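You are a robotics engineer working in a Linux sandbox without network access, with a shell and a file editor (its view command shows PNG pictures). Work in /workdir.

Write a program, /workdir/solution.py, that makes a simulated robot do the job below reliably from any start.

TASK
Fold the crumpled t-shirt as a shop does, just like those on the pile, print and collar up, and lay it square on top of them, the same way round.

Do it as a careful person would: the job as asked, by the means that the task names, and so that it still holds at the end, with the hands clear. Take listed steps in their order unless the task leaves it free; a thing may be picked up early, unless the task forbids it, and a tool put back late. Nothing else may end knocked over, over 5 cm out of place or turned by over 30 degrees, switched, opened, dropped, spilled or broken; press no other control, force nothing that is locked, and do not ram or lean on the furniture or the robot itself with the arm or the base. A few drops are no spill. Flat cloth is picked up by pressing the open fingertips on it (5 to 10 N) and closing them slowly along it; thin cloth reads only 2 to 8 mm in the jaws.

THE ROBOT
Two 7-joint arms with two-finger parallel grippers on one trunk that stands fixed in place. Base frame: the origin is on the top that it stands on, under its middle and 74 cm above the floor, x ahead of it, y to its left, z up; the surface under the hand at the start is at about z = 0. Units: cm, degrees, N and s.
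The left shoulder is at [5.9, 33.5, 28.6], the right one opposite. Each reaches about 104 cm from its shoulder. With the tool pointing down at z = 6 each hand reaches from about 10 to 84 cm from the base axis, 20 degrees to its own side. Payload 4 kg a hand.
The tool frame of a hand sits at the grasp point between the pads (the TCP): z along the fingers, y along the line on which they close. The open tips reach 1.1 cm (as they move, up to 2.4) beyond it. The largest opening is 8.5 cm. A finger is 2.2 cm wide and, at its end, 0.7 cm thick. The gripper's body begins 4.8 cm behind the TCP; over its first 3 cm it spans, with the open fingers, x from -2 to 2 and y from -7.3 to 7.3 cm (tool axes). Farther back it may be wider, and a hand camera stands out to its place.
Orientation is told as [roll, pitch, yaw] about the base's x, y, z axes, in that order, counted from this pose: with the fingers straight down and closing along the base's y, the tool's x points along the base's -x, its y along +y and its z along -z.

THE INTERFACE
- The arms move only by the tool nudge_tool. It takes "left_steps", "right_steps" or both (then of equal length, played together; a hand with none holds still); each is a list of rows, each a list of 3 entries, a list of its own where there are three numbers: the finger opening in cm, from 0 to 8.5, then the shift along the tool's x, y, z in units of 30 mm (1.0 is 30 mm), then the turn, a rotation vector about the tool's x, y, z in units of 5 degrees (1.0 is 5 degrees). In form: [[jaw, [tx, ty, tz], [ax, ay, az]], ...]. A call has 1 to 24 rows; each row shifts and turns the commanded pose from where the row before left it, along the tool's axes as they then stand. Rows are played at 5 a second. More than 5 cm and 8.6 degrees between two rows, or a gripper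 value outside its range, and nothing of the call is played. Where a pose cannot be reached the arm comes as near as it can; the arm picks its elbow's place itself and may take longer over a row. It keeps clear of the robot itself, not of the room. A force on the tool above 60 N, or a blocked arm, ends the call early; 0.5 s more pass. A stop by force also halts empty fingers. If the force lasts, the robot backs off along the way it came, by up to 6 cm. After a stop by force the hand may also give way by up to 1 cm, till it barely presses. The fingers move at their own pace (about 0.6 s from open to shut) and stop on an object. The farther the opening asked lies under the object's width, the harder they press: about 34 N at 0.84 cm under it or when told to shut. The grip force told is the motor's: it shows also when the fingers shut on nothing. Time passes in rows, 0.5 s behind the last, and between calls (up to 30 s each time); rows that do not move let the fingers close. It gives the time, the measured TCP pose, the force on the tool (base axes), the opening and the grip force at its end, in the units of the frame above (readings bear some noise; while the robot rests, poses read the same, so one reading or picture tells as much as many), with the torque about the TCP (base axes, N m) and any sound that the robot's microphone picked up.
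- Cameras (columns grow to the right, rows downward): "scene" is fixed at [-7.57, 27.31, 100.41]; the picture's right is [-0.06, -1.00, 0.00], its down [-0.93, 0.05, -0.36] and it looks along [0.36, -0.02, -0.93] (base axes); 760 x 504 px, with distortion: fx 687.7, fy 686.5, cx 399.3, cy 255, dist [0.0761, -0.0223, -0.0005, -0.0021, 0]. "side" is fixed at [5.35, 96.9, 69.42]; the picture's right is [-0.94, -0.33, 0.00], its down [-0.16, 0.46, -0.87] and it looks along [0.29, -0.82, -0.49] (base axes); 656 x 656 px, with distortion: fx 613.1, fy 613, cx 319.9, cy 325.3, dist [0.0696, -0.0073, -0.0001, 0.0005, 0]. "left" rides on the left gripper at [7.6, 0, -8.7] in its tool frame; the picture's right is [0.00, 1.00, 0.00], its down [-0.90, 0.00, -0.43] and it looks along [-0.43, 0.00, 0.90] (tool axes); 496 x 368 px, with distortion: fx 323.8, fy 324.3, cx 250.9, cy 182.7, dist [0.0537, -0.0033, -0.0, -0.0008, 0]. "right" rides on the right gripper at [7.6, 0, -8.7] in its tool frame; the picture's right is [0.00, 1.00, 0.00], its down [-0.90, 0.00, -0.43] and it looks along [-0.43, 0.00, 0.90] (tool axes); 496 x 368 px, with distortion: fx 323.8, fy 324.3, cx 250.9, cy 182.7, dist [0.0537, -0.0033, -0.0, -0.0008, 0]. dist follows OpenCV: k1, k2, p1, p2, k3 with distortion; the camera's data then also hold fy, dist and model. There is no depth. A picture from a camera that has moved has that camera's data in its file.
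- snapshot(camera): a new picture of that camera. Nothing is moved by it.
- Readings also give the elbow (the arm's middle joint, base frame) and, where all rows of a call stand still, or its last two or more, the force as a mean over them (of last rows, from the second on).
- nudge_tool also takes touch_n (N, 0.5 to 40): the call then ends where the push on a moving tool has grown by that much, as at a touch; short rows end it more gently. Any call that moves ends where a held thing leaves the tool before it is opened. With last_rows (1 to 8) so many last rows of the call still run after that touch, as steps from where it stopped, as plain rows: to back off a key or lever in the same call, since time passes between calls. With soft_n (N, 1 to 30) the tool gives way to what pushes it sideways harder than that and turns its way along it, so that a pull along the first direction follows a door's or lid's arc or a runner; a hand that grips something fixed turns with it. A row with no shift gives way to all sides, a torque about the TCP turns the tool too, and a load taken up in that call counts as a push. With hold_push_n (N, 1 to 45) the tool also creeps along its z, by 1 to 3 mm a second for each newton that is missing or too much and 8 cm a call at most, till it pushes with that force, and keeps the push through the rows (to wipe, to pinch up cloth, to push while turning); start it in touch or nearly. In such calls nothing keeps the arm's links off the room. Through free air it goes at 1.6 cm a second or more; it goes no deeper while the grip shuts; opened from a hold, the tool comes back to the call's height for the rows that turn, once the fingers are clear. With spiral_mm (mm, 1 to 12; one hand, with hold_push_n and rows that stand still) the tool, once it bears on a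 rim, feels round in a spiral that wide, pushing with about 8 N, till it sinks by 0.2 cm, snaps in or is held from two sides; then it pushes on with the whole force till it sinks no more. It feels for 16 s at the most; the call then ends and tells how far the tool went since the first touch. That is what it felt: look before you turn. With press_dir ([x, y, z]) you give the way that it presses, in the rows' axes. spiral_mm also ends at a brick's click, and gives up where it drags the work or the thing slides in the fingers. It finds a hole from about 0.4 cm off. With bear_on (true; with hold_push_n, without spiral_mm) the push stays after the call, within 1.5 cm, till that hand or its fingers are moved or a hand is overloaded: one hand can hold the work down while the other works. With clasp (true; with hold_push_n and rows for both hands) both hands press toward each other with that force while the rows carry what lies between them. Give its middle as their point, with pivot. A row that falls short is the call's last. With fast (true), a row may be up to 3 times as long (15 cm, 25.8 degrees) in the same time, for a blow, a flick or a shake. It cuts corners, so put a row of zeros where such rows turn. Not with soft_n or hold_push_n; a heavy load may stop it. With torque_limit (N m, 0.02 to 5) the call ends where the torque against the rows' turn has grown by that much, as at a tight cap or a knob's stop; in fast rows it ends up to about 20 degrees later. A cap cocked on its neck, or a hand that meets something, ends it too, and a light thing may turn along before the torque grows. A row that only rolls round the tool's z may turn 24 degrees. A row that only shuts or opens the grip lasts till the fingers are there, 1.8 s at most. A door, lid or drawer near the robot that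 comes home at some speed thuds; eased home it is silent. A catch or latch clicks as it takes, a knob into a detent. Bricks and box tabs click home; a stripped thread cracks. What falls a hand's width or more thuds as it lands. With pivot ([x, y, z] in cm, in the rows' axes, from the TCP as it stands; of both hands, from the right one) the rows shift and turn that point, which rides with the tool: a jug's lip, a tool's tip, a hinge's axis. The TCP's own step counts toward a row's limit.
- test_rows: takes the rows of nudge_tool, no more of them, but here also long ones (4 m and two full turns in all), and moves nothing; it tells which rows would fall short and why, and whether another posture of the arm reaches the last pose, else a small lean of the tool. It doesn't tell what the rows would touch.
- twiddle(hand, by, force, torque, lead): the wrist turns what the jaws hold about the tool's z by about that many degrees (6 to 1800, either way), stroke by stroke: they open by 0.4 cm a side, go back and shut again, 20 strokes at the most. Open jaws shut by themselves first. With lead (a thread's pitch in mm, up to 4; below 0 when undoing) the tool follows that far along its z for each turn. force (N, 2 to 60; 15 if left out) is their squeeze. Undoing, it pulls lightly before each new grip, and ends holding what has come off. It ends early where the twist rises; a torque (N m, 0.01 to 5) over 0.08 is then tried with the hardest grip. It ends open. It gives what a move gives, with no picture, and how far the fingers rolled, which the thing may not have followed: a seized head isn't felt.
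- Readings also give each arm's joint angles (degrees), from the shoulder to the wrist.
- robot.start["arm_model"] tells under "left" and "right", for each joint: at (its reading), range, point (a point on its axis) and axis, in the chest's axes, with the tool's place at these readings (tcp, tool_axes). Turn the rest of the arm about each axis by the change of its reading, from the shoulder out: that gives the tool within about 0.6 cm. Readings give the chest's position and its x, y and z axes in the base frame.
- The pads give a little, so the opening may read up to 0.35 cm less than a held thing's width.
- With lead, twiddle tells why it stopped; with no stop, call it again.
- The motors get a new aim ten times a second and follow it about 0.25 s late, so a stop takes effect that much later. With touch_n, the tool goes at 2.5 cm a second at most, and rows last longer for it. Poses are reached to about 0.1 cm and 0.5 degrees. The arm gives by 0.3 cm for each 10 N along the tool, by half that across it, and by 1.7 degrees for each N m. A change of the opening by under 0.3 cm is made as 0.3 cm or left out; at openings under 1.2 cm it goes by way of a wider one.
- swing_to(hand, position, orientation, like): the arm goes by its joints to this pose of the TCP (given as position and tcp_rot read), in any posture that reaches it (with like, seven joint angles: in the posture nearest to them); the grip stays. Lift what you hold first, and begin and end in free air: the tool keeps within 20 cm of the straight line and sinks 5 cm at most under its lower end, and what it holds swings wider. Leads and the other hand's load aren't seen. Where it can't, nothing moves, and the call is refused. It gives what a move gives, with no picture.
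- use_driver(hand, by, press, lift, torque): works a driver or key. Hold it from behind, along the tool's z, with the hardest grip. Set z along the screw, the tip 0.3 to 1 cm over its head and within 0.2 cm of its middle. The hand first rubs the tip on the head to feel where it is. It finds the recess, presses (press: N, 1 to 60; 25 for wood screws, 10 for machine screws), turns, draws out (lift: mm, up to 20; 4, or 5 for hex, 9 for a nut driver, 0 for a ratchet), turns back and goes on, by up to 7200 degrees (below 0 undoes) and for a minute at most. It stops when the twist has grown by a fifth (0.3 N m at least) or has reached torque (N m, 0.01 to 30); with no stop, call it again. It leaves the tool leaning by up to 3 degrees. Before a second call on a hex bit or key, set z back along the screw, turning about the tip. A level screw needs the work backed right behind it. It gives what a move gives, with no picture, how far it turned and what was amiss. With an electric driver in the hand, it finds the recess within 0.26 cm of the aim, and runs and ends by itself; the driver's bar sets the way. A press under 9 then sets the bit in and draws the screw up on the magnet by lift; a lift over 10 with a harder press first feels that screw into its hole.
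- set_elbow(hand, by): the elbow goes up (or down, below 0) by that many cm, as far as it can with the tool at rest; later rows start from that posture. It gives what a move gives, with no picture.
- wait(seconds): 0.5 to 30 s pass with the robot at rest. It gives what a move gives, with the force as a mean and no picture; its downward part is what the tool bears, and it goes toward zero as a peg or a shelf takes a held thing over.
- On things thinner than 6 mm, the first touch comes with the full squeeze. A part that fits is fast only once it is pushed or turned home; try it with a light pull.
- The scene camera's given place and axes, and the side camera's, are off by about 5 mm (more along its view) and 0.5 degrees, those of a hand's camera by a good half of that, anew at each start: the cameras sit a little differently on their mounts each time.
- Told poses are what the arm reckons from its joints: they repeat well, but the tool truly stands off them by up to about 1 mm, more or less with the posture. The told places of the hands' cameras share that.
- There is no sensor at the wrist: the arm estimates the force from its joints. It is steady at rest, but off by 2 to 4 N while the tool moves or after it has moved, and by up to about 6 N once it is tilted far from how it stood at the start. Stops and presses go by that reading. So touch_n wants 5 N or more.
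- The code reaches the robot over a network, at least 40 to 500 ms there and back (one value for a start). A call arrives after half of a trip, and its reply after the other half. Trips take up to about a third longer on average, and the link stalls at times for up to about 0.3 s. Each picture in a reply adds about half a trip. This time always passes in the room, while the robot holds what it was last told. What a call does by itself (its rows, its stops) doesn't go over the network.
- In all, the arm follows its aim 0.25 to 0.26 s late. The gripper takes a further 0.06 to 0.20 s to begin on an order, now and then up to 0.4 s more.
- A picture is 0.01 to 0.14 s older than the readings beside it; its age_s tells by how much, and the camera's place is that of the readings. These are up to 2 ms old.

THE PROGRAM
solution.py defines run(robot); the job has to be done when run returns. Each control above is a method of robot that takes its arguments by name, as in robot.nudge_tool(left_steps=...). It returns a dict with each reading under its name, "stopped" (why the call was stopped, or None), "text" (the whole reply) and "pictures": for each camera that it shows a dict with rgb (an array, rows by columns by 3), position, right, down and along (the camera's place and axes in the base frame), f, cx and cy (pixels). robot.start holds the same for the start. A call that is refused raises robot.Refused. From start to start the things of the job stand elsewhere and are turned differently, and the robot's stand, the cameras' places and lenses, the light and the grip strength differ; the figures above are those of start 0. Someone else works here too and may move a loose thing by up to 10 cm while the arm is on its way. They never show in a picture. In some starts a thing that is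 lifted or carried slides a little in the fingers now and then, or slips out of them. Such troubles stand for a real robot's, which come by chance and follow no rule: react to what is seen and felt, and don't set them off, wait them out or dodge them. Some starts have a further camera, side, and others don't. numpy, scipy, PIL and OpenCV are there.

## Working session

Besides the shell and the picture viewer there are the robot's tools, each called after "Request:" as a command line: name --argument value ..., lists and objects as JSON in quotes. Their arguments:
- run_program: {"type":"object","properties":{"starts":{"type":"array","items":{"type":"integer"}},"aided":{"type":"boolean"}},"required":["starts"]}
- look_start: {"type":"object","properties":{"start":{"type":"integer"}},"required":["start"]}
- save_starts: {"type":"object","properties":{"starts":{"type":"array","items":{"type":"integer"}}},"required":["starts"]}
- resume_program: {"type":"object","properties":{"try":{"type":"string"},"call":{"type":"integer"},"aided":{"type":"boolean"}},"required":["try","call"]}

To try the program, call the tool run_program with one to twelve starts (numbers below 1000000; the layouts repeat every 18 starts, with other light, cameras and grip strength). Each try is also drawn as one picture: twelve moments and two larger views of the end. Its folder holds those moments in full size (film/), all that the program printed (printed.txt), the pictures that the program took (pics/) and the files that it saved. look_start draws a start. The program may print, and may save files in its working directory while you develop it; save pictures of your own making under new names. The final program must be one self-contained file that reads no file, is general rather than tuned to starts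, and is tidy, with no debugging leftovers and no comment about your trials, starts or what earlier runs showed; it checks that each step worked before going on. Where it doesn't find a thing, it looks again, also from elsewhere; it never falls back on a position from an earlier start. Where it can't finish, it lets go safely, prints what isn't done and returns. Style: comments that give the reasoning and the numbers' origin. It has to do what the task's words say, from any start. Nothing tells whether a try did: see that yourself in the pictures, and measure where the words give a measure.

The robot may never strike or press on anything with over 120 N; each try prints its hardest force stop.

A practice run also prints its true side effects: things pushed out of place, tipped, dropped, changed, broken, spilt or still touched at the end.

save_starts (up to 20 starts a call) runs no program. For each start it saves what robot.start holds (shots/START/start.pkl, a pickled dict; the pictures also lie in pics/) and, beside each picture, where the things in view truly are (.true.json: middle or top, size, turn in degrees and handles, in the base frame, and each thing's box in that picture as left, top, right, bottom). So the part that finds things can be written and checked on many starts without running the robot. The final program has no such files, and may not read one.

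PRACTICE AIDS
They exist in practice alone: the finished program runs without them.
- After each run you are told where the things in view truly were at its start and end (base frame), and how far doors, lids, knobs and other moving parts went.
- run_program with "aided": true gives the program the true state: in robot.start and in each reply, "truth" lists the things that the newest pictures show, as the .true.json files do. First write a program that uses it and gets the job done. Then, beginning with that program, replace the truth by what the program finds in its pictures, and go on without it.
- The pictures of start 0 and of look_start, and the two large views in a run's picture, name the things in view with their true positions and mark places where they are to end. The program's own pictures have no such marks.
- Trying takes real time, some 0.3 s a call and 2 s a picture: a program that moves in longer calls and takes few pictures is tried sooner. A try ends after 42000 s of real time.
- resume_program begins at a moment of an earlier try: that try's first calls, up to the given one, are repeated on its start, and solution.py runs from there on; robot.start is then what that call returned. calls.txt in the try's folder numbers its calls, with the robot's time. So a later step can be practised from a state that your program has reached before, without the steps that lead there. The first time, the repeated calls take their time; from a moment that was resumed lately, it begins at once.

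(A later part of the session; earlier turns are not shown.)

```bash
cd /workdir && cat dev/g_cloth.py dev/g_packet.py
```

```text
# ---------------------------------------------------------------- handling cloth

CLOSE_ROWS = [1, 1, 1, .75, .5, .25, 0]  # three rows for the press to build up, then the slow closing


def pinch(arms, carry, opening):
    """Brings the hands to the start of their tracks and pinches the cloth there; True if all hold some."""
    arms.travel(carry.approach)
    arms.jaw.update({h: opening for h in carry.hands})
    # Aimed just over the cloth; the press itself finds it.
    arms.must_play({h: [(p + 3 * UP, R), (p, R)] for h, [(p, R)] in carry.paths(0, 1).items()})
    arms.work_jaws({h: [opening * part for part in CLOSE_ROWS] for h in carry.hands}, hold_push_n=7)
    weak = [h for h in holding(arms, carry.hands) if arms.state[h + '_finger_force'] < 12]
    if weak:
        arms.work_jaws({h: [0.35, 0] for h in weak})
    return holding(arms, carry.hands) == carry.hands


def holding(arms, hands):
    """Empty jaws read 0; the thinnest pinch of this cloth reads 1.5 mm."""
    return [h for h in hands if arms.gap(h) > 0.09]


def let_go(arms, hands, away=(0, 0), opening=2.4):
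    """Opens a little, so that the fingers do not shove the cloth, and draws them up and away."""
    arms.work_jaws({h: [opening] for h in hands})
    paths = {}
    for h in hands:
        p, R = arms.pose(h)
        back = -2 * R[:, 2] + at(away, 0)
        paths[h] = [(p + back, R), (p + back + max(4, APPROACH + TIP - 2 - p[2]) * UP, R)]
    arms.play(paths)


def carry_out(arms, carry, toward, opening):
    """Pinches, follows the tracks and lets go; True if the cloth was held all the way."""
    held = pinch(arms, carry, opening)
    if held:
        arms.must_play(carry.paths(1), stride=3)
        held = holding(arms, carry.hands) == carry.hands
    let_go(arms, carry.hands, held * heading(toward))
    return held


def set_down(arms, hand):
    """After a slip: the hand that still holds the shirt lowers it alone, well inside the table."""
    room, (p, R), tip = arms.room, arms.pose(hand), arms.tip(hand)
    lean = unit(-R[:2, 2]) * np.degrees(np.arccos(min(1, -R[2, 2])))
    yaw = told_angles((leaned(0, lean) @ TOOL_DOWN).T @ R)[2]
    places = Chart(tip[:2], 40, 0.25).cells().reshape(-1, 2)
    cost = np.maximum(16 - np.min(room.elbow_room(places), 0), 0) + np.linalg.norm(places - tip[:2], axis=1) / 12
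    for place in places[np.argsort(cost + room.ease.low(hand, places))[:40:4]]:
        over = at(place, tip[2])
        tips = np.vstack([np.linspace(tip, over, 4), np.linspace(over, at(place, 5), 5)[1:]])
        carry = Carry(room, [Track(hand, Way(tips, 0, 0), np.full(len(tips), yaw), lean)])
        if carry.slack > 0 and arms.find_ways(carry.rest, making_way=False) is not None:
            arms.travel(carry.rest)
            arms.play(carry.paths(1))
            break
    let_go(arms, [hand])


class Ease:
    """Maps of how far a hand must lean to work at a place: on the table, and at the height of a hanging shirt."""

    def __init__(self, room):
        self.chart, self.maps = Chart((10, 0), 96, 0.25), {}
        cells = self.chart.cells()
        near = room.elbow_room(cells)[1] > -16
        for hand, z in itertools.product(HANDS, (1, 42)):
            xy = cells[near]
            out, cost = unit(xy - SHOULDER[hand][:2]), np.full(len(xy), 20.)
            for lean, side in itertools.product((0, -15, 15, -30, 30, -45, 45), (60, 180, 300)):
                R = leaned(bearing(out.T) + side, out * lean)
                room_left = slack(room, hand, joints_for(hand, np.c_[xy, np.full(len(xy), z)], R))
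                cost = np.minimum(cost, (lean / (25 if z < 9 else 45)) ** 2 + np.maximum(2 - room_left, 0) ** 2)
            self.maps[hand, z] = np.full(near.shape, 20.)
            self.maps[hand, z][near] = cost

    def low(self, hand, xy):
        return self.chart.read(self.maps[hand, 1], np.atleast_2d(xy))

    def high(self, hand, xy):
        return self.chart.read(self.maps[hand, 42], np.atleast_2d(xy))

    def both(self, left, right):
        """For the two hands at once; the left had better be on the left."""
        crossed = abs(wrap(bearing(np.atleast_2d(right - left).T) + 90))
        return self.low('left', left) + self.low('right', right) + (np.maximum(crossed - 70, 0) / 40) ** 2

    def pair(self, first, second):
        return np.minimum(self.both(first, second), self.both(second, first))


class Lay:
    """Lifting the shirt by one or two points till it hangs, and laying it out by drawing it over the table.
    The lay's own frame has its origin where the hands end, and y toward where they go.

    points, closings: where the jaws pinch, and along which bearings they close.
    out: the bearing from the cloth to the held edge. Drawn that way, the shirt keeps its face up.
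    span: the hands' distance with the edge taut; felt by force unless `known`.
    shape: the outline, in the lay's frame, that the cloth will have; its last `spare` cm need no room.
    lean: how far the hands had best lean ahead at the end, to let the pinched pleat lie down."""
    TOP = 8  # index of the point at which the shirt hangs and is stretched
    DRAG = 5  # how far the far end is drawn over the table, which pulls out its folds

    def __init__(self, points, closings, out, span, shape, flips=(False, True), known=False, splay=None,
                 lean=0, play=30, spare=0):
        self.points, self.closings, self.out, self.span = np.array(points), closings, out, span
        self.flips, self.known, self.splay, self.lean, self.play = flips, known, splay, lean, play
        self.shape = np.minimum(shape, (99, 2))
        self.depth, self.two = -self.shape[:, 1].min(), len(points) == 2
        needed, chart = np.maximum(self.shape, (-99, spare - self.depth)), Chart(self.shape.mean(0), 40, 0.2)
        self.cover = np.vstack([chart.cells()[chart.fill(needed)], needed])
        self.run = self.depth + self.DRAG - spare / 2

    def ways(self, end, toward, flip):
        n, turn = heading(toward), wrap(toward - self.out - 180 * flip)
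        middle, edge = self.points.mean(0), self.points[-1] - self.points[0]
        apart = np.linalg.norm(edge)
        height, top = self.depth + 3, end - n * self.run
        over = middle - heading(self.out) * self.depth / 3 + 0.15 * (top - middle)
        loose = (min(apart, self.span) - 1 if self.known else np.clip(apart, 20, 0.75 * self.span)) if self.two else 0
        # Columns: the middle of the held edge, its height, the hands' distance, the part of the turn made.
        keys = np.array([[*middle, 0.5, apart, 0], [*(0.85 * middle + 0.15 * over), 7, 0.7 * apart + 0.3 * loose, 0],
                         [*over, 0.85 * height, loose, 0.15], [*top, height, loose, 1], [*top, height, self.span, 1],
                         [*end, 1.5, self.span, 1]])
        steps = np.array([0, 1, 4, 7, self.TOP, 14])
        index = np.arange(steps[-1] + 1)
        rows = np.array([np.interp(index, steps, column) for column in keys.T]).T
        along = heading(bearing(edge) + turn * rows[:, 4]).T * rows[:, 3:4] / 2
        wish = np.interp(index, (self.TOP + 1, 13), (0, self.lean))[:, None] * n
        ways = []
        for sign, closing in zip((-1, 1), self.closings):
            turns = turn * rows[:, 4]
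            if self.splay:  # a crumpled corner is untwisted till it points out of the cloth
                into = bearing(-n * heading(self.splay)[0] - sign * unit(along[-1]) * heading(self.splay)[1])
                turns = turns + wrap(into - closing - turn) * np.minimum(index / 5, 1)
            ways.append(Way(np.c_[rows[:, :2] + sign * along, rows[:, 2]], turns, closing, self.play, wish))
        return ways

    def placements(self, room, merit):
        """(cost, end, toward, flip, hands), those with the most room and the least turning first."""
        ends = np.array([(x, y) for x in range(-60, 91, 3) for y in range(-90, 91, 3)], float)
        ends = ends[np.min(room.elbow_room(ends), 0) > 1]
        ease, options, line = room.ease, [], bearing(self.points[-1] - self.points[0])
        far = self.cover[:, 1].min()
        landing = self.cover[self.cover[:, 1] < far + 8] - (0, self.DRAG)
        for toward in room.angle + np.arange(0, 360, 15):
            n, axes = heading(toward), turn2(toward - 90)
            blocked, edge = room.elbow_room(ends[:, None] + self.cover @ axes.T)
            start = room.elbow_room(ends[:, None] + landing @ axes.T)[0]
            cost = 7 * (np.maximum(3 - blocked, 0) ** 2).mean(1) + 2 * (np.maximum(6 - edge, 0) ** 2).mean(1) ** 0.8 \
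                + 0.2 * (np.maximum(1 - start, 0) ** 2).mean(1) + (merit(ends, toward) if merit else 0)
            for flip, hands in itertools.product(self.flips, itertools.permutations(HANDS, len(self.points))):
                turn = wrap(toward - self.out - 180 * flip)
                total, half = cost + (turn / 150) ** 2, heading(line + turn) * self.span / 2
                for hand, sign, point in zip(hands, (-1, 1), self.points):
                    total = total + ease.low(hand, ends + sign * half) + ease.low(hand, point) \
                        + ease.high(hand, ends + sign * half - n * self.run)
                if self.two:  # the left hand had better stay on the left all through the turn
                    crossed = abs(wrap(line + np.linspace(0, turn, 5) + (90 if hands[0] == 'left' else -90)))
                    total = total + ((np.maximum(crossed - 70, 0) / 40) ** 2)[[0, -1]].sum() + 20 * (crossed.max() > 150)
                options += [(total[i], ends[i], toward, flip, hands) for i in np.argsort(total)[:25]]
        return sorted(options, key=lambda o: o[0])

    def plan(self, arms, merit=None, check=None):
        """`merit` adds what comes next to the cost of the placements; `check` does so thoroughly for the few
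        that are tried. True if one was found."""
        room, best, tried, checked = arms.room, None, [], 0
        for cost, end, toward, flip, hands in self.placements(room, merit):
            if any((flip, hands) == o[2:] and np.linalg.norm(end - o[0]) + abs(wrap(toward - o[1])) / 3 < 8 for o in tried):
                continue
            if len(tried) >= 45 or checked >= 10 or (best and (cost + 2 > best[0] or checked >= 6)):
                break
            tried.append((end, toward, flip, hands))
            ways = self.ways(end, toward, flip)
            curtain = np.linspace(ways[0].tips, ways[-1].tips, 9)[:, 3:, :2].reshape(-1, 1, 2)
            if (np.linalg.norm(curtain - [(0, 0), (6, 33), (6, -33)], axis=-1) < (5, 7, 7)).any():
                continue
            carry = plan_carry(room, ways, [hands], tries=2)
            if carry and arms.find_ways(carry.approach) is not None:
                cost += carry.strain / 3 + (check(end, toward) if check else 0)
                checked += 1
                if cost < (best[0] if best else np.inf):
                    best = cost, carry, end, toward, flip
        if best:
            self.cost, self.carry, self.end, self.toward, self.flip = best
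        return best is not None

    def perform(self, arms):
        """True if the shirt was held all the way. Leaves in `expected` the points where to look for it."""
        carry, hands = self.carry, self.carry.hands
        self.expected = self.covered(self.points.mean(0), self.out)
        if not pinch(arms, carry, 3.5):
            let_go(arms, hands)
            return False
        for first, end in ((1, self.TOP), (self.TOP, self.TOP + 1), (self.TOP + 1, None)):
            if first == self.TOP and self.two and not self.known:
                self.stretch(arms)
            else:
                arms.must_play(carry.paths(first, end), stride=3.2 if self.known and not end else 4.4)
            held = holding(arms, hands)
            if len(held) < len(hands):
                if held and end:
                    set_down(arms, held[0])
                else:
                    let_go(arms, hands)
                self.expected = patch(arms.tip((held or hands)[0])[:2], 24)
                return False
        let_go(arms, hands, heading(self.toward))
        self.expected = self.covered(self.end, self.toward)
        return True

    def covered(self, end, toward):
        middle = self.cover.mean(0)
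        xy = end + (middle + 1.12 * (np.vstack([self.cover, self.shape]) - middle)) @ turn2(toward - 90).T
        return np.c_[xy, np.zeros(len(xy))]

    def stretch(self, arms):
        """Apart till the edge is taut; the stop comes 0.25 s late, and that much is given back."""
        carry = self.carry
        arms.play(carry.paths(self.TOP, self.TOP + 1), stride=1.5, touch_n=5)
        apart = arms.tip(carry.hands[1]) - arms.tip(carry.hands[0])
        held = np.linalg.norm(apart) - (2 if arms.state['stopped'] else 0)
        note('span %.1f' % held)  #DBG
        for t, sign in zip(carry.tracks, (1, -1)):
            t.tips[self.TOP:] += sign * unit(apart) * (self.span - held) / 2


def edge_ways(points, out, rows, play=0):
    """Ways for two points of a taut edge. The rows tell x, y and z of its middle and the bearing that it faces;
    the hands lean ahead by 22 degrees at the end, to let the pinched pleat lie down."""
    rows, half = np.array(rows), (points[1] - points[0]) / 2
    index, turns = np.arange(len(rows)), rows[:, 3] - out
    halves = np.array([turn2(t) @ (half + 0.2 * unit(half) * (i > 0)) for i, t in enumerate(turns)])
    wish = np.interp(index, index[[-5, -2]], (0, 22))[:, None] * heading(rows[:, 3]).T
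    return [Way(np.c_[rows[:, :2] + sign * halves, rows[:, 2]], turns, out, play, wish) for sign in (-1, 1)]


def straight(start, out, profile):
    return [[*(start + ahead * heading(out)), z, out] for ahead, z in profile]


def tuck_ways(points, out, drag):
    """Folding a flap under: lifted by the fold line and inward, the flap is drawn in; brought down outward,
    the body rolls over it. The flap on the other side stays on the table, whose weight keeps it shut."""
    return edge_ways(points, out, straight(points.mean(0), out, [
        (0, .5), (-1.5, 3), (-5, 7), (-8.5, 11.5), (-12.5, 16), (-9.5, 12.5), (-7 + .3 * drag, 9.5), (-4 + .6 * drag, 6),
        (-1.5 + .8 * drag, 3.5), (drag - .8, 2), (drag - .8, 1.2)]), play=15)


class Tow:
    """The last fold and the way to the pile. The cloth takes no crease, so the side folds spring open wherever
    they hang free. Two hands therefore hold the fold line only so high that both ends still rest on the table,
    like a tent; they take it round to the pile's collar side and draw it straight up on to the pile, whose edge
    combs the lower half flat."""
    HEIGHT = 13  # twice the pile's height
    ARM = 10  # how far behind the hands the part lies that rests on the table; the tent turns about it
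    FOOT = np.array(list(itertools.product((-9, 0, 9), (ARM, 4, -3.5))))  # the tent's ground plan round that point
    TUCK = [(0, .7), (-1.5, 3.5), (-6, 9), (-11, 14.5), (-5, 14.5), (1, 13.5)]
    CLIMB = [(8, 8), (2, 7), (-4, 5), (-9.2, 2.8), (-9.2, 2)]  # along the pile and above it; the fold ends 2.5 cm ahead

    def __init__(self, points, out):
        self.points, self.out = np.array(points), out
        self.lift = straight(self.points.mean(0), out, self.TUCK)
        self.pivot = np.array(self.lift[-1][:2]) - self.ARM * heading(out)

    def courses(self, room):
        """(cost, rows) of ways to the front of the pile, the best first: clear of things, with little sliding sideways."""
        pile, found, t = room.pile, [], np.linspace(0, 1, 11)
        side, final = np.sign(pile.local(self.pivot)[0]), self.out + wrap(pile.collar + 180 - self.out)
        for gap, corner, middle, late in itertools.product((13, 11.5, 10), (None, (20, 18), (14, 22)),
                                                           final + side * np.arange(0, -101, -25), (1, 0.6)):
            goal = pile.world((0, pile.size[1] / 2 + gap))
            stops = np.array([self.pivot] + ([pile.world((side * corner[0], corner[1]))] if corner else []) + [goal])
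            length = np.r_[0, np.cumsum(np.linalg.norm(np.diff(stops, axis=0), axis=1))]
            done = np.minimum(t / (1 - 0.4 * late), 1) * length[-1]
            pivots = np.array([np.interp(done, length, column) for column in stops.T]).T
            facing = np.interp(t, (0, 0.3, 0.6, 1), (self.out, middle, middle, final))
            blocked, edge = room.elbow_room(np.array([p + self.FOOT @ turn2(a - 90).T for p, a in zip(pivots, facing)]))
            steps = np.diff(pivots, axis=0)
            sliding = (np.linalg.norm(steps, axis=1) * (wrap(bearing(steps.T) - facing[1:]) / 90) ** 2).sum()
            cost = (np.maximum(1 - blocked, 0) ** 2).sum() / 12 + (np.maximum(1 - edge, 0) ** 2).sum() / 12 \
                + sliding / 12 + length[-1] / 40 + abs(np.diff(facing)).sum() / 90
            found.append((cost, np.c_[pivots + self.ARM * heading(facing).T, np.full(len(t), self.HEIGHT), facing][1:]))
        return sorted(found, key=lambda c: c[0])

    def plan(self, room, tries=3):
        pile, tried = room.pile, []
        for cost, rows in self.courses(room):
            if any(abs(rows - other).max(0) @ (1, 1, 0, 0.2) < 6 for other in tried):
                continue
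            tried.append(rows)
            climb = [[*pile.world((0, y)), pile.top + z, rows[-1, 3]] for y, z in self.CLIMB]
            self.carry = plan_carry(room, edge_ways(self.points, self.out, np.vstack([self.lift, rows, climb])), tries=4)
            if self.carry:
                self.cost = cost + self.carry.strain / 3
                return True
            if len(tried) >= tries:
                break
        return False


# ---------------------------------------------------------------- the folded shirt

class Packet(Frame):
    """The folded shirt, from its middle. Its direction is the mean of what its print, its sides and its fold tell."""

    def __init__(self, shirt):
        disc_middle, collar, _ = shirt.print
        for _ in range(3):
            super().__init__(disc_middle, collar)
            self.outline = self.local(shirt.outline)
            ys, xs = np.arange(-6, 10, 1.5), np.arange(-6, 6.1, 1.5)
            left, right = (np.array([self.side_at(s, y) for y in ys]) for s in SIDES)
            fold = np.array([self.end_at(-1, x) for x in xs])
            slants = -np.polyfit(ys, (right - left) / 2, 1)[0], np.polyfit(xs, fold, 1)[0]
            collar += (2 * np.degrees(slants[0]) + np.degrees(slants[1]) + wrap(shirt.print[1] - collar)) / 4
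        top = np.percentile(self.outline[:, 1], 99)
        self.size = np.array([(left + right).mean(), top - fold.mean()])
        super().__init__(self.world(((right - left).mean() / 2, (top + fold.mean()) / 2)), self.collar)
        self.outline = self.local(shirt.outline)


FOOTPRINT = np.array([(x, y) for x in (-9.5, -5, 0, 5, 9.5) for y in (-11, -5, 0, 5, 10.5)])


def sliding_course(room, start, goal):
    """Poses (x, y, collar) that lead the folded shirt from one frame to another, round the robot's feet and the
    pile. Two poses on the way are drawn at random, ever nearer to the best ones so far."""
    random, t = np.random.default_rng(0), np.linspace(0, 3, 25)
    ends = np.array([[*start.origin, start.collar], [*goal.origin, start.collar + wrap(goal.collar - start.collar)]])
    blend = np.maximum(1 - abs(t[:, None] - np.arange(4)), 0)
    best = np.linspace(*ends, 4)
    for spread in (1, 1, 0.5, 0.3, 0.15, 0.08, 0.04):
        keys = np.tile(best, (400, 1, 1))
        keys[1:, 1:3] += random.normal(size=(399, 2, 3)) * (22, 22, 40) * spread
        poses = blend @ keys
        feet = poses[..., None, :2] + FOOTPRINT @ np.swapaxes(about(2, poses[..., 2] - 90)[..., :2, :2], -1, -2)
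        blocked, edge = room.elbow_room(feet)
        awkward = np.minimum(*(room.ease.low(h, poses[..., :2]) for h in HANDS))
        steps = np.linalg.norm(np.diff(poses, axis=1) * (1, 1, 0.15), axis=-1)
        toll = 1 + (np.maximum(2 - blocked, 0) ** 2).sum(-1) + 0.3 * (np.maximum(1 - edge, 0) ** 2).sum(-1) + awkward / 3
        best = keys[(steps * toll[:, 1:] + steps ** 2 / 10).sum(1).argmin()]
    return blend @ best


def slide(arms, poses):
    """Presses two open fingertips on the middle of the folded shirt and takes it along these poses, as far as
    one hand can go. Cloth clings to cloth and to the pads better than to the table, so it moves as one piece."""
    room, options = arms.room, []
    offset, pitch = np.array(list(itertools.product(range(0, 360, 15), range(-40, 41, 10)))).T
    yaws = poses[:, 2] + offset[:, None]
    R = leaned(yaws, np.moveaxis(heading(yaws), 0, -1) * pitch[:, None, None])
    tips = np.c_[poses[:, :2], np.zeros(len(poses))]
    for hand in HANDS:
        q, above = (joints_for(hand, tips + z * UP, R) for z in (0.5, APPROACH))
        room_left = np.minimum(slack(room, hand, q), slack(room, hand, above))
        room_left[:, 1:][abs(np.diff(q, axis=1)).max(-1) > 60] = -1
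        count = np.cumprod(room_left > 0.4, axis=1).sum(1)
        for i in np.flatnonzero(count > 3):
            cost = len(poses) - count[i] + (pitch[i] / 25) ** 2 + max(2 - room_left[i, :count[i]].min(), 0) ** 2
            options.append((cost, hand, R[i, :count[i]], q[i, :count[i]], above[i, 0]))
    for _, hand, R, q, first in sorted(options, key=lambda o: o[0])[:40]:
        balls = arm_balls(hand, q)
        goals = {hand: first, OTHER[hand]: parking(room, OTHER[hand], balls[::2, 5::2].reshape(-1, 4))}
        if gap_between(balls, arm_balls(OTHER[hand], goals[OTHER[hand]])).min() > SELF_GAP and arms.find_ways(goals) is not None:
            break
    else:
        raise Trouble('no hand can slide the folded shirt')
    note('SLIDE', hand, len(R), told_angles(R[0]).round(), poses[[0, 8, 16, 24]].round().tolist())  #DBG
    arms.travel(goals)
    arms.jaw[hand] = 8.5
    path = [(tip + 0.5 * UP - TIP * axes[:, 2], axes) for tip, axes in zip(tips, R)]
    arms.must_play({hand: [(path[0][0] + 3 * UP, R[0]), path[0]]})
    arms.work_jaws({hand: [8.5] * 5}, hold_push_n=6)
    pressed = arms.pose(hand)[0] - path[0][0]
    arms.play({hand: [(p + pressed, axes) for p, axes in path[1:]]}, stride=2.5, hold_push_n=6)
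    p, axes = arms.pose(hand)
    arms.play({hand: [(p + 3 * UP, axes), (p + (APPROACH + 1) * UP, axes)]})
```

```bash
cd /workdir && cat dev/h_job.py dev/harness.py dev/x4.py dev/y5.py dev/y6.py dev/y_lib.py
```

```text
# ---------------------------------------------------------------- choosing the next step

SIDES = (-1, 1)
FOLD_AT = 8.5  # where the side folds are pinched; they bulge out to the pile's half width of 9.45
HALF_AT = -21.5  # where the cross fold is pinched: the pile's length below the collar, less the fold's bulge
V = dict(side='shoulder', fold=8.5)  #DBG


def note(*what):  #DBG
    pass  #DBG


def tip_lay(shirt, place):
    """By the one tip near this place; whatever then trails is a corner of the shirt."""
    tip, into = shirt.tip_near(place)
    return Lay([tip + 2.8 * into], [bearing(into)], bearing(-into), 0,
               np.array([(-3, 2), (3, 2), (11, -22), (9, -43), (-9, -43), (-11, -22)]), flips=(False,), play=45, spare=6)


def corner_lay(shirt, places, span, depth):
    """By the two tips near these places, whichever corners they are."""
    tips, intos = zip(*(shirt.tip_near(p) for p in places))
    points = [tip + 2.8 * into for tip, into in zip(tips, intos)]
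    out = bearing(points[1] - points[0]) + 90
    out += 180 * ((shirt.centre - np.mean(points, 0)) @ heading(out) > 0)
    shape = np.array([(-span / 2, 1), (span / 2, 1), (17, -8), (15, -depth), (-15, -depth), (-17, -8)])
    return Lay(points, [bearing(into) for into in intos], out, span, shape, splay=60, spare=max(depth - 34, 4))


class SideLay(Lay):
    """A lay by two points along one side, upper one first. `grips` tells them on the pattern, so that it is
    known how the shirt will lie."""

    def __init__(self, fit, grips, closings, span, flip, points=None, **options):
        points = fit.world(grips) if points is None else np.array(points)
        side = np.sign(grips[0][0])
        out = bearing(points[0] - points[1]) - 90 * side
        self.side, held = -side if flip else side, np.multiply(grips, (-1 if flip else 1, 1))
        self.middle, self.normal = held.mean(0), bearing(held[0] - held[1]) - 90 * self.side
        super().__init__(points, [out if c is None else c for c in closings], out, span,
                         (PATTERN - self.middle) @ turn2(self.normal - 90), flips=(flip,), spare=8, **options)

    def frame(self, end, toward):
        collar = toward + 90 - self.normal
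        return Frame(end - turn2(collar - 90) @ self.middle, collar)


def opening_lay(fit, side, flip):
    """By the hem's corner and the shoulder or sleeve on one side, which lets all the rest fall open."""
    shirt = fit.shirt
    corner, inward = shirt.tip_near(fit.world((side * HALF_WIDTH, -LENGTH)), 6)
    hem = corner + 2.8 * inward
    shoulder = fit.shown((side * 8, -0.3), (side * 13.5, -2.8), (side * 18, -5.8)) > 0.8
    if shoulder and V['side'] != 'tip' and not (flip and V['side'] == 'shoulder'):
        grip = (side * 13, -4.8) if V['side'] == 'shoulder' else (side * 18, -8)
        upper, closing = fit.world(grip), None
    else:
        tip, into = shirt.tip_near(fit.world((side * 24, -10)), 5)
        grip, upper, closing = (side * 21.5, -11), tip + 2.8 * into, bearing(into)
    return SideLay(fit, [grip, (side * 14, -39)], [closing, bearing(inward)], 38, flip, [upper, hem], lean=0 if flip else 20)


def fold_line(fit, x):
    """Where the line x is pinched: just inside the shoulder seam and the hem."""
    return np.array([(x, fit.end_at(1, x) - 2.8), (x, fit.end_at(-1, x) + 2.8)])


def folding_lay(fit, x):
    """By the line x: its flap hangs behind the body and ends up under it, and the other side falls open."""
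    grips = fold_line(fit, x)
    return SideLay(fit, grips, [None, None], np.linalg.norm(grips[0] - grips[1]) + 0.4, False, known=True, lean=22, play=15)


def plan_tuck(room, frame, grips):
    return plan_carry(room, tuck_ways(frame.world(grips), frame.collar - 90 * np.sign(grips[0][0]), 1.5))


def tow_from(frame, middle=0.):
    return Tow(frame.world([(middle - 6.8, HALF_AT), (middle + 6.8, HALF_AT)]), frame.collar + 180)


def towing_cost(room, frame):
    """Roughly how awkward the way to the pile is for a shirt that lies so; the hands keep their sides all along."""
    pile = room.pile
    order = min(SIDES, key=lambda s: room.ease.both(pile.world((-7 * s, 0)), pile.world((7 * s, 0))))
    way = pile.world((0, 24)) - frame.world((0, 0))
    length = np.linalg.norm(way, axis=-1)
    return (room.ease.both(frame.world((-7 * order, HALF_AT)), frame.world((7 * order, HALF_AT))) + length / 40
            + length / 25 * (wrap(bearing(way.T) - frame.collar - 180) / 120) ** 2)


def plan_opening(arms, lay):
    """Placed so that the first fold is in reach, and has the shirt half turned toward the pile already."""
    room = arms.room

    def merit(ends, toward):
        frame = lay.frame(ends, toward)
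        return 0.3 * np.minimum(towing_cost(room, frame), 12) + sum(
            0.5 * room.ease.pair(frame.world((s * FOLD_AT, -3.6)), frame.world((s * FOLD_AT, -38.4))) for s in SIDES)

    return lay.plan(arms, merit)


def plan_folding(arms, lay):
    """Placed so that the second fold and the way to the pile are both possible."""
    room, second = arms.room, [(-lay.side * FOLD_AT, y) for y in (-3.6, -38.4)]

    def merit(ends, toward):
        frame = lay.frame(ends, toward)
        return room.ease.pair(*map(frame.world, second)) + towing_cost(room, frame)

    def check(end, toward):
        frame = lay.frame(end, toward)
        tuck, tow = plan_tuck(room, frame, second), tow_from(frame)
        return tuck.strain / 3 + tow.cost / 2 + 2 * max(0.8 - tuck.slack, 0) if tuck and tow.plan(room, tries=2) else np.inf

    return lay.plan(arms, merit, check)


class Job:
    """Looks at the shirt, takes the step that its state calls for, and looks again."""
    ROUNDS = 22  # a run without mishap takes 6 to 8

    def __init__(self, arms):
        self.arms, self.room = arms, arms.room
        self.last, self.blind, self.relaid = None, 0, 0

    def look(self, points):
        return see_shirt(self.arms, points, 0.8)

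    def run(self):
        arms, room = self.arms, self.room
        expected = patch(survey(arms), 20)
        room.waiting = {h: drawn_in(room, h, arms.joints(h)) for h in HANDS}
        room.ease = Ease(room)
        for _ in range(self.ROUNDS):
            shirt = self.look(expected)
            fit = Fit(shirt)
            expected = self.fold(fit) if shirt.print else None
            if expected is True:
                return
            if expected is None:
                expected = self.spread(fit)
        raise Trouble('the shirt would not lie flat')

    def perform(self, lay, kind):
        note('LAY', kind, 'cost %.1f' % lay.cost, lay.end, round(lay.toward), 'flip', lay.flip, lay.carry.hands, 'strain %.1f slack %.1f' % (lay.carry.strain, lay.carry.slack))  #DBG
        held = lay.perform(self.arms)
        note('held', held)  #DBG
        self.last = (kind, lay, [self.ends(lay)][0]) if held else None
        return lay.expected

    @staticmethod
    def ends(lay):
        return [t.tips[-1, :2] for t in lay.carry.tracks]

    def spread(self, fit):
        """One step toward a shirt that lies open and face up."""
        arms, shirt = self.arms, fit.shirt
        edges = {s: fit.shown((s * HALF_WIDTH, -20), (s * HALF_WIDTH, 3 - LENGTH), within=1.8) for s in SIDES}
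        neck = fit.shown((-9, -0.7), (-5.2, 1), (0, 0), (5.2, 1), (9, -0.7), within=1.8)
        blue = shirt.blue.sum() / shirt.chart.scale ** 2
        note('agreement %.2f neck %.2f' % (fit.agreement, neck), {s: round(e, 2) for s, e in edges.items()})  #DBG
        if shirt.area > 700 and fit.agreement > 0.3:
            # With the neck folded over, a little blue is on that flap, and the body lies face down.
            flip = not (shirt.print or blue > (4 if neck > 0.6 else 40))
            lays = [opening_lay(fit, s, flip) for s in SIDES if edges[s] > 0.7]
            lays = [lay for lay in lays if plan_opening(arms, lay)]
            if lays and self.relaid < 5:
                self.relaid += 1
                return self.perform(min(lays, key=lambda lay: lay.cost), 'side')
        kind, _, ends = self.last or (None, None, None)
        hull = cv2.convexHull(shirt.outline.astype(np.float32))[:, 0]
        if kind == 'tip':
            lay = corner_lay(shirt, [ends[0], hull[np.linalg.norm(hull - ends[0], axis=1).argmax()]], 48, 31)
            if lay.plan(arms):
                return self.perform(lay, 'pair')
        elif kind and self.blind < 2:
            # What hung lowest between two corners is a third one.
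            below = abs((hull - ends[0]) @ turn2(90) @ unit(ends[1] - ends[0]))
            lay = corner_lay(shirt, [hull[below.argmax()], ends[0]], 42, 43)
            if lay.plan(arms):
                self.blind += 1
                return self.perform(lay, 'apex')
        self.blind = self.relaid = 0
        for place in sorted(hull, key=lambda p: -np.linalg.norm(p - shirt.centre))[::3]:
            lay = tip_lay(shirt, place)
            if lay.plan(arms, lambda ends, toward: 2 * self.room.ease.pair(ends, ends - 38 * heading(toward))):
                return self.perform(lay, 'tip')
        raise Trouble('no corner of the shirt is within reach')

    def fold(self, fit):
        """One folding step for a shirt whose print shows; None if it does not lie well enough for any."""
        arms, room = self.arms, self.room
        narrow = [s for s in SIDES if all(5 < fit.side_at(s, y) < 12.8 for y in range(-6, -37, -3))]
        folds = fit.square_up(narrow) if narrow else {}
        skew = abs(wrap(fit.collar - fit.shirt.print[1]))

        def whole(x):
            return -2.6 < fit.end_at(1, x) < 2.5 and abs(fit.end_at(-1, x) + LENGTH) < 2.2

        folded = [s for s in narrow if skew < 10 and 7 < folds[s].min() and folds[s].max() < 11.3 and whole(6 * s)]
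        flat = [s for s in SIDES if min(fit.side_at(s, y) for y in range(-5, -37, -3)) > 13 and whole(FOLD_AT * s)]
        note('FOLD?', 'folded', folded, 'flat', flat, 'skew %.1f' % skew, [np.round([fit.side_at(s, y) for y in range(-5, -39, -3)], 1).tolist() for s in SIDES], np.round([[fit.end_at(e, x) for x in (-8.5, -6, 0, 6, 8.5)] for e in (1, -1)], 1).tolist())  #DBG
        if len(folded) == 2:
            return self.stack(fit, (folds[1].mean() - folds[-1].mean()) / 2)
        if folded and flat:
            grips = fold_line(fit, flat[0] * np.clip(2 * V['fold'] + 0.5 - folds[folded[0]].mean(), 7.6, 9.4))
            carry = plan_tuck(room, fit, grips)
            if carry and arms.find_ways(carry.approach) is not None:
                note('TUCK', grips.round(1).tolist(), carry.hands, 'strain %.1f slack %.1f' % (carry.strain, carry.slack))  #DBG
                carry_out(arms, carry, fit.collar - 90 * flat[0], 3.5)
                self.last = None
                return patch(fit.world((0, -20)), 24)
        lays = [folding_lay(fit, s * V['fold']) for s in flat] or [folding_lay(fit, s * (folds[s].mean() - 2)) for s in folded]
        lays = [lay for lay in lays if plan_folding(arms, lay)]
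        return self.perform(min(lays, key=lambda lay: lay.cost), 'fold') if lays else None

    def stack(self, fit, middle):
        arms, room = self.arms, self.room
        note_pile(room, look_at(arms, patch(room.pile.centre, 16, room.pile.top), heights=(38, 44)))
        tow = tow_from(fit, middle)
        if not tow.plan(room, tries=8):
            raise Trouble('no way to the pile')
        note('TOW cost %.1f' % tow.cost, tow.carry.hands, 'strain %.1f slack %.1f' % (tow.carry.strain, tow.carry.slack), [t.leans[[0, -1]].round().tolist() for t in tow.carry.tracks])  #DBG
        if not carry_out(arms, tow.carry, room.pile.collar + 180, 4.5):
            return patch(arms.tip(tow.carry.hands[0])[:2], 24)
        look_at(arms, patch(room.pile.centre, 16, room.pile.top + 2), heights=(38, 44))
        return True


def run(robot):
    Job(Arms(robot, Room())).run()


# ======== development harness (not part of the final program)
import time as _time, pickle as _pickle, traceback as _tb, sys as _sys, builtins as _bi
_log = open('log.txt', 'w'); _t0 = _time.time(); _count = [0]
def print(*a):
    _log.write(' '.join(map(str, a)) + '\n'); _log.flush()
class _Spy:
    def __init__(s, r): s._r = r; s.start = r.start; s.Refused = r.Refused; s.truth = r.start.get('truth')
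    def __getattr__(s, name):
        def call(**kw):
            _count[0] += 1
            try: l = getattr(s._r, name)(**kw)
            except s.Refused as e:
                _count[0] -= 1; print('   REFUSED', name, str(e)[:300]); raise
            if l.get('truth'): s.truth = l['truth']
            opts = {k: (len(v) if k.endswith('steps') else np.round(v).tolist() if k == 'like' else v) for k, v in kw.items() if k not in ('position', 'orientation')}
            print(f"   #{_count[0]} {name} {opts} t={l.get('t')} real={_time.time()-_t0:.0f} {l.get('stopped') or ''}")
            if 't' in l:
                for x in l['text'].splitlines():
                    if not x.startswith(('t:', 'left_', 'right_', 'chest')) and 'allow a turn' not in x: print('      !!', x)
                for h in HANDS:
                    if h + '_steps' in kw or kw.get('hand') == h:
                        print('       ', h, l[h + '_position'], l[h + '_tcp_rot'], 'F', l[h + '_force'], 'gap', l[h + '_finger_gap'], l[h + '_finger_force'], 'q', np.round(l[h + '_joint angles']).astype(int).tolist())
                for t in l.get('truth') or []:
                    if 'neck' in t and name == 'nudge_tool': print('        truth', t['own_corners'], t['neck'], t['lies_open'], t['top_z'])
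            return l
        return call
_picture = Arms.picture
def _saving_picture(self, name):
    cam = _picture(self, name)
    _pickle.dump(dict(cam, rgb=cam['rgb'].clip(0, 255).astype(np.uint8), hidden=np.packbits(cam['hidden']), truth=self.robot.truth, name=name), open('cam%03d.pkl' % _count[0], 'wb'))
    return cam
Arms.picture = _saving_picture
_run = run
def run(robot):
    try: _run(_Spy(robot))
    except Exception:
        print(_tb.format_exc()); _bi.print(_tb.format_exc()[-400:])


IDS = {4524:0,4508:1,5403:2,3779:3,3679:4,4477:5,5431:6,4182:7,4554:8,4551:9,4596:10,4594:11,4712:12,4515:13,4127:14,4560:15,4577:16,3880:17}
def note(*a): print(*a)
_n = [0]
_look = Job.look
def _logged(self, points):
    shirt = _look(self, points)
    t = [t for t in self.arms.robot.truth or [] if 'neck' in t]
    print('SEE', _n[0], 'area %.0f blue %.0f' % (shirt.area, shirt.blue.sum() / 16), t and [t[0][k] for k in ('lies_open', 'own_corners', 'neck', 'top_z')]); _n[0] += 1
    return shirt
Job.look = _logged
Job.ROUNDS = 10
_job = run
def run(robot):
    k = IDS.get(int(round(robot.start['left_position'][0] * 100)), 0)
    V.update(side=('shoulder', 'tip', 'mid')[k % 3])
    print('VARIANT', k, V)
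    _job(robot)
    print('SEE end', robot.truth)

def see_packet(arms, near):
    s = look(arms, patch(near, 15), 2., heights=(38, 44)); k = Packet(s)
    print('PACKET', k.origin.round(1), round(k.collar, 1), k.size.round(1), 'print', s.print[1], 'in pile frame', arms.room.pile.local(k.origin).round(1), round(wrap(k.collar - arms.room.pile.collar), 1))
    print('  widths', [round(k.side_at(1, y) + k.side_at(-1, y), 1) for y in range(8, -10, -2)])
    t = tr(arms)
    if t: print('  own', k.local(np.array(t[0]['own_corners'])[:, :2]).round(1).tolist(), 'top', t[0]['top_z'])
    return k
def climb(arms, k, prof, stops, inset=2.6, opening=4.5):
    room = arms.room; pile = room.pile; out = k.collar + 180; fin = out + wrap(pile.collar - k.collar)
    p = k.world((0, inset - k.size[1] / 2)); n = heading(out)
    rows = [[*p, .8, out], [*(p - .5 * n), 4, out], [*(p - .5 * n), 8, out], [*(p + n), 12, out]] + [[*pile.world((0, y)), pile.top + z, fin] for y, z in prof]
    rows = np.array(rows); wish = np.interp(np.arange(len(rows)), (len(rows) - 5, len(rows) - 2), (0, 22))[:, None] * n
    carry = plan_carry(room, [Way(rows[:, :3], rows[:, 3] - out, out, 0, wish)], tries=6)
    print('PLAN', carry.hands, carry.strain, carry.slack, carry.tracks[0].leans.round().tolist())
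    print(pinch(arms, carry, opening))
    staged(arms, carry, stops, ('scene',) + tuple(carry.hands))
    let_go(arms, carry.hands, heading(fin))
    final(arms)
def run(robot):
    room, arms = resumed(robot); ARMS.append(arms); pile = room.pile
    fit = Fit(look(arms, patch(np.array([35., 20]), 22), 0.8)); folds = fit.square_up(SIDES); report(fit)
    middle = (folds[1].mean() - folds[-1].mean()) / 2
    pts = fit.world([(middle - 6.8, -22), (middle + 6.8, -22)]); out = fit.collar + 180
    carry = plan_carry(room, edge_ways(pts, out, straight(pts.mean(0), out, [(0, .7), (-1.5, 3.5), (-6, 9), (-11, 14.5), (-5, 14.5), (0, 10), (3, 5), (4.5, 2.5), (4.5, 1.8)])), tries=5)
    print(carry_out(arms, carry, out, 4.))
    k = see_packet(arms, fit.world((0, -14)))
    for _ in range(3):
        goal = Frame(pile.world((0, 11.45 + 3 + k.size[1] / 2)), pile.collar)
        if np.linalg.norm(goal.origin - k.origin) < 1.2 and abs(wrap(goal.collar - k.collar)) < 4: break
        slide(arms, sliding_course(room, k, goal))
        k = see_packet(arms, goal.origin)
    climb(arms, k, [(8, 8), (2, 7), (-4, 5), (-9.2, 2.8), (-9.2, 2)], (4, 5, 6, 7))

def see_packet(arms, near):
    s = look(arms, patch(near, 15), 2., heights=(38, 44)); k = Packet(s)
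    print('PACKET', k.origin.round(1), round(k.collar, 1), k.size.round(1), 'print', s.print[1], 'in pile frame', arms.room.pile.local(k.origin).round(1), round(wrap(k.collar - arms.room.pile.collar), 1))
    print('  widths', [round(k.side_at(1, y) + k.side_at(-1, y), 1) for y in range(8, -10, -2)])
    t = tr(arms)
    if t: print('  own', k.local(np.array(t[0]['own_corners'])[:, :2]).round(1).tolist(), 'top', t[0]['top_z'])
    return k
def climb2(arms, k, prof, stops, inset=2.6, opening=4.5):
    room = arms.room; pile = room.pile; out = k.collar + 180; fin = out + wrap(pile.collar - k.collar)
    pts = k.world([(s * 6.8, inset - k.size[1] / 2) for s in SIDES]); p = pts.mean(0); n = heading(out)
    rows = [[*p, .8, out], [*(p - .5 * n), 4, out], [*(p - .5 * n), 8, out], [*(p + n), 12, out]] + [[*pile.world((0, y)), pile.top + z, fin] for y, z in prof]
    carry = plan_carry(room, edge_ways(pts, out, rows), tries=6)
    print('PLAN', carry.hands, carry.strain, carry.slack, [t.leans[[0, -1]].round().tolist() for t in carry.tracks])
    print(pinch(arms, carry, opening), [arms.gap(h) for h in HANDS])
    staged(arms, carry, stops, ('scene',) + tuple(carry.hands[:1]))
    let_go(arms, carry.hands, heading(fin))
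    final(arms)
def run(robot):
    room, arms = resumed(robot); ARMS.append(arms); pile = room.pile
    k = see_packet(arms, pile.world((0, 25.5)))
    climb2(arms, k, [(10, 9), (4, 11), (-2, 12.5), (-6, 9.5), (-8.5, 5), (-9.2, 2.8), (-9.2, 2)], (5, 7, 8))
def report(fit):
    print('SHAPE', [np.round([fit.side_at(s, y) for y in range(-3, -42, -3)], 1).tolist() for s in SIDES], np.round([[fit.end_at(e, x) for x in (-8.5, -6, 0, 6, 8.5)] for e in (1, -1)], 1).tolist())
    t = tr(ARMS[0])
    if t: print('  own', fit.local(np.array(t[0]['own_corners'])[:, :2]).round(1).tolist(), 'top', t[0]['top_z'])
ARMS = []
def staged(arms, carry, stops, cams=('scene',)):
    cuts = [1, *stops, None]
    for a, b in zip(cuts, cuts[1:]):
        arms.must_play(carry.paths(a, b), stride=3)
        [arms.picture(h) for h in cams]

def shoulder_ways(frame, pile, middle, half, y, length, across=True, lean=12, ahead=0):
    out = frame.collar; final = out + wrap(pile.collar - out); L = length
    start = frame.world((middle, y)); end_y = 9.95 + y
    rows = [[*(start + s * heading(out)), z, out] for s, z in ((0, 1.6), (-.5, 4), (-.25 * L, .65 * L), (-.6 * L, L + 1), (-.7 * L, L + 5))]
    over = [*pile.world((0, end_y - L + 1.)), pile.top + L + 3.5, final]
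    rows += list(np.linspace([*rows[-1][:2], over[2], out], over, 5))
    n = len(rows)
    for a, r in ((86, L), (72, L - .6), (55, L - .9), (38, L - .8), (22, L - .4), (10, L)):
        rows.append([*pile.world((0, end_y - L + r * np.cos(np.radians(a)))), pile.top + 1 + r * np.sin(np.radians(a)) - (2 if a == 10 else 0) * .5, final])
    rows.append([*pile.world((0, end_y + .2)), pile.top + 1.7, final])
    rows = np.array(rows); turns = rows[:, 3] - out; x = heading(rows[:, 3] - 90).T
    return [Way(np.c_[rows[:, :2] + s * half * x, rows[:, 2]], turns, out - 90 * across, 0,
                s * lean * x + ahead * heading(rows[:, 3]).T * np.interp(np.arange(len(rows)), (n, len(rows) - 2), (0, 1))[:, None], tilt=s * lean * x[0] * across) for s in SIDES], n
def final(arms):
    room = arms.room
    look_at(arms, patch(room.pile.centre, 14, room.pile.top + 2), heights=(38, 44))
    T = arms.robot.truth; t = tr(arms)[0]
    print('END corners', room.pile.local(np.array(t['corners'])[:, :2]).round(1).tolist(), 'own', room.pile.local(np.array(t['own_corners'])[:, :2]).round(1).tolist(), 'top', t['top_z'], [(p['centre'], p['yaw']) for p in T if 'folded' in p['name']])
def make_packet(room, arms, prof, at_y, opening=4.):
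    fit = Fit(look(arms, patch(np.array([35., 20]), 22), 0.8)); folds = fit.square_up(SIDES); report(fit)
    middle = (folds[1].mean() - folds[-1].mean()) / 2
    pts = fit.world([(middle - 6.8, at_y), (middle + 6.8, at_y)]); out = fit.collar + 180
    carry = plan_carry(room, edge_ways(pts, out, straight(pts.mean(0), out, prof)), tries=5)
    print('PLAN', carry.hands, carry.strain, carry.slack)
    print(pinch(arms, carry, opening))
    staged(arms, carry, (5, 6), carry.hands[:1])
    let_go(arms, carry.hands, heading(out))
    s = look(arms, patch(fit.world((0, -22)), 15), 2., heights=(38, 44)); print('print', s.print)
    fit = Fit(s); fit.place(s.print[0] - DISC[1] * heading(s.print[1]), s.print[1]); report(fit)
    return fit
def shoulder_carry(room, arms, fit, y=-5.5, inset=2.2, opening=5., **kw):
    l, r = fit.side_at(-1, y), fit.side_at(1, y)
    ways, n = shoulder_ways(fit, room.pile, (r - l) / 2, (r + l) / 2 - inset, y, y - fit.end_at(-1, 0) - 1, **kw)
    carry = plan_carry(room, ways, tries=6)
    print('PLAN', carry.hands, carry.strain, carry.slack, [t.leans[[0, -1]].round().tolist() for t in carry.tracks])
    print(pinch(arms, carry, opening), [arms.gap(h) for h in HANDS])
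    staged(arms, carry, (2, n, n + 3), ('scene',) + tuple(carry.hands[:1]))
    let_go(arms, carry.hands, (0, 0), 4.5)
    final(arms)
```

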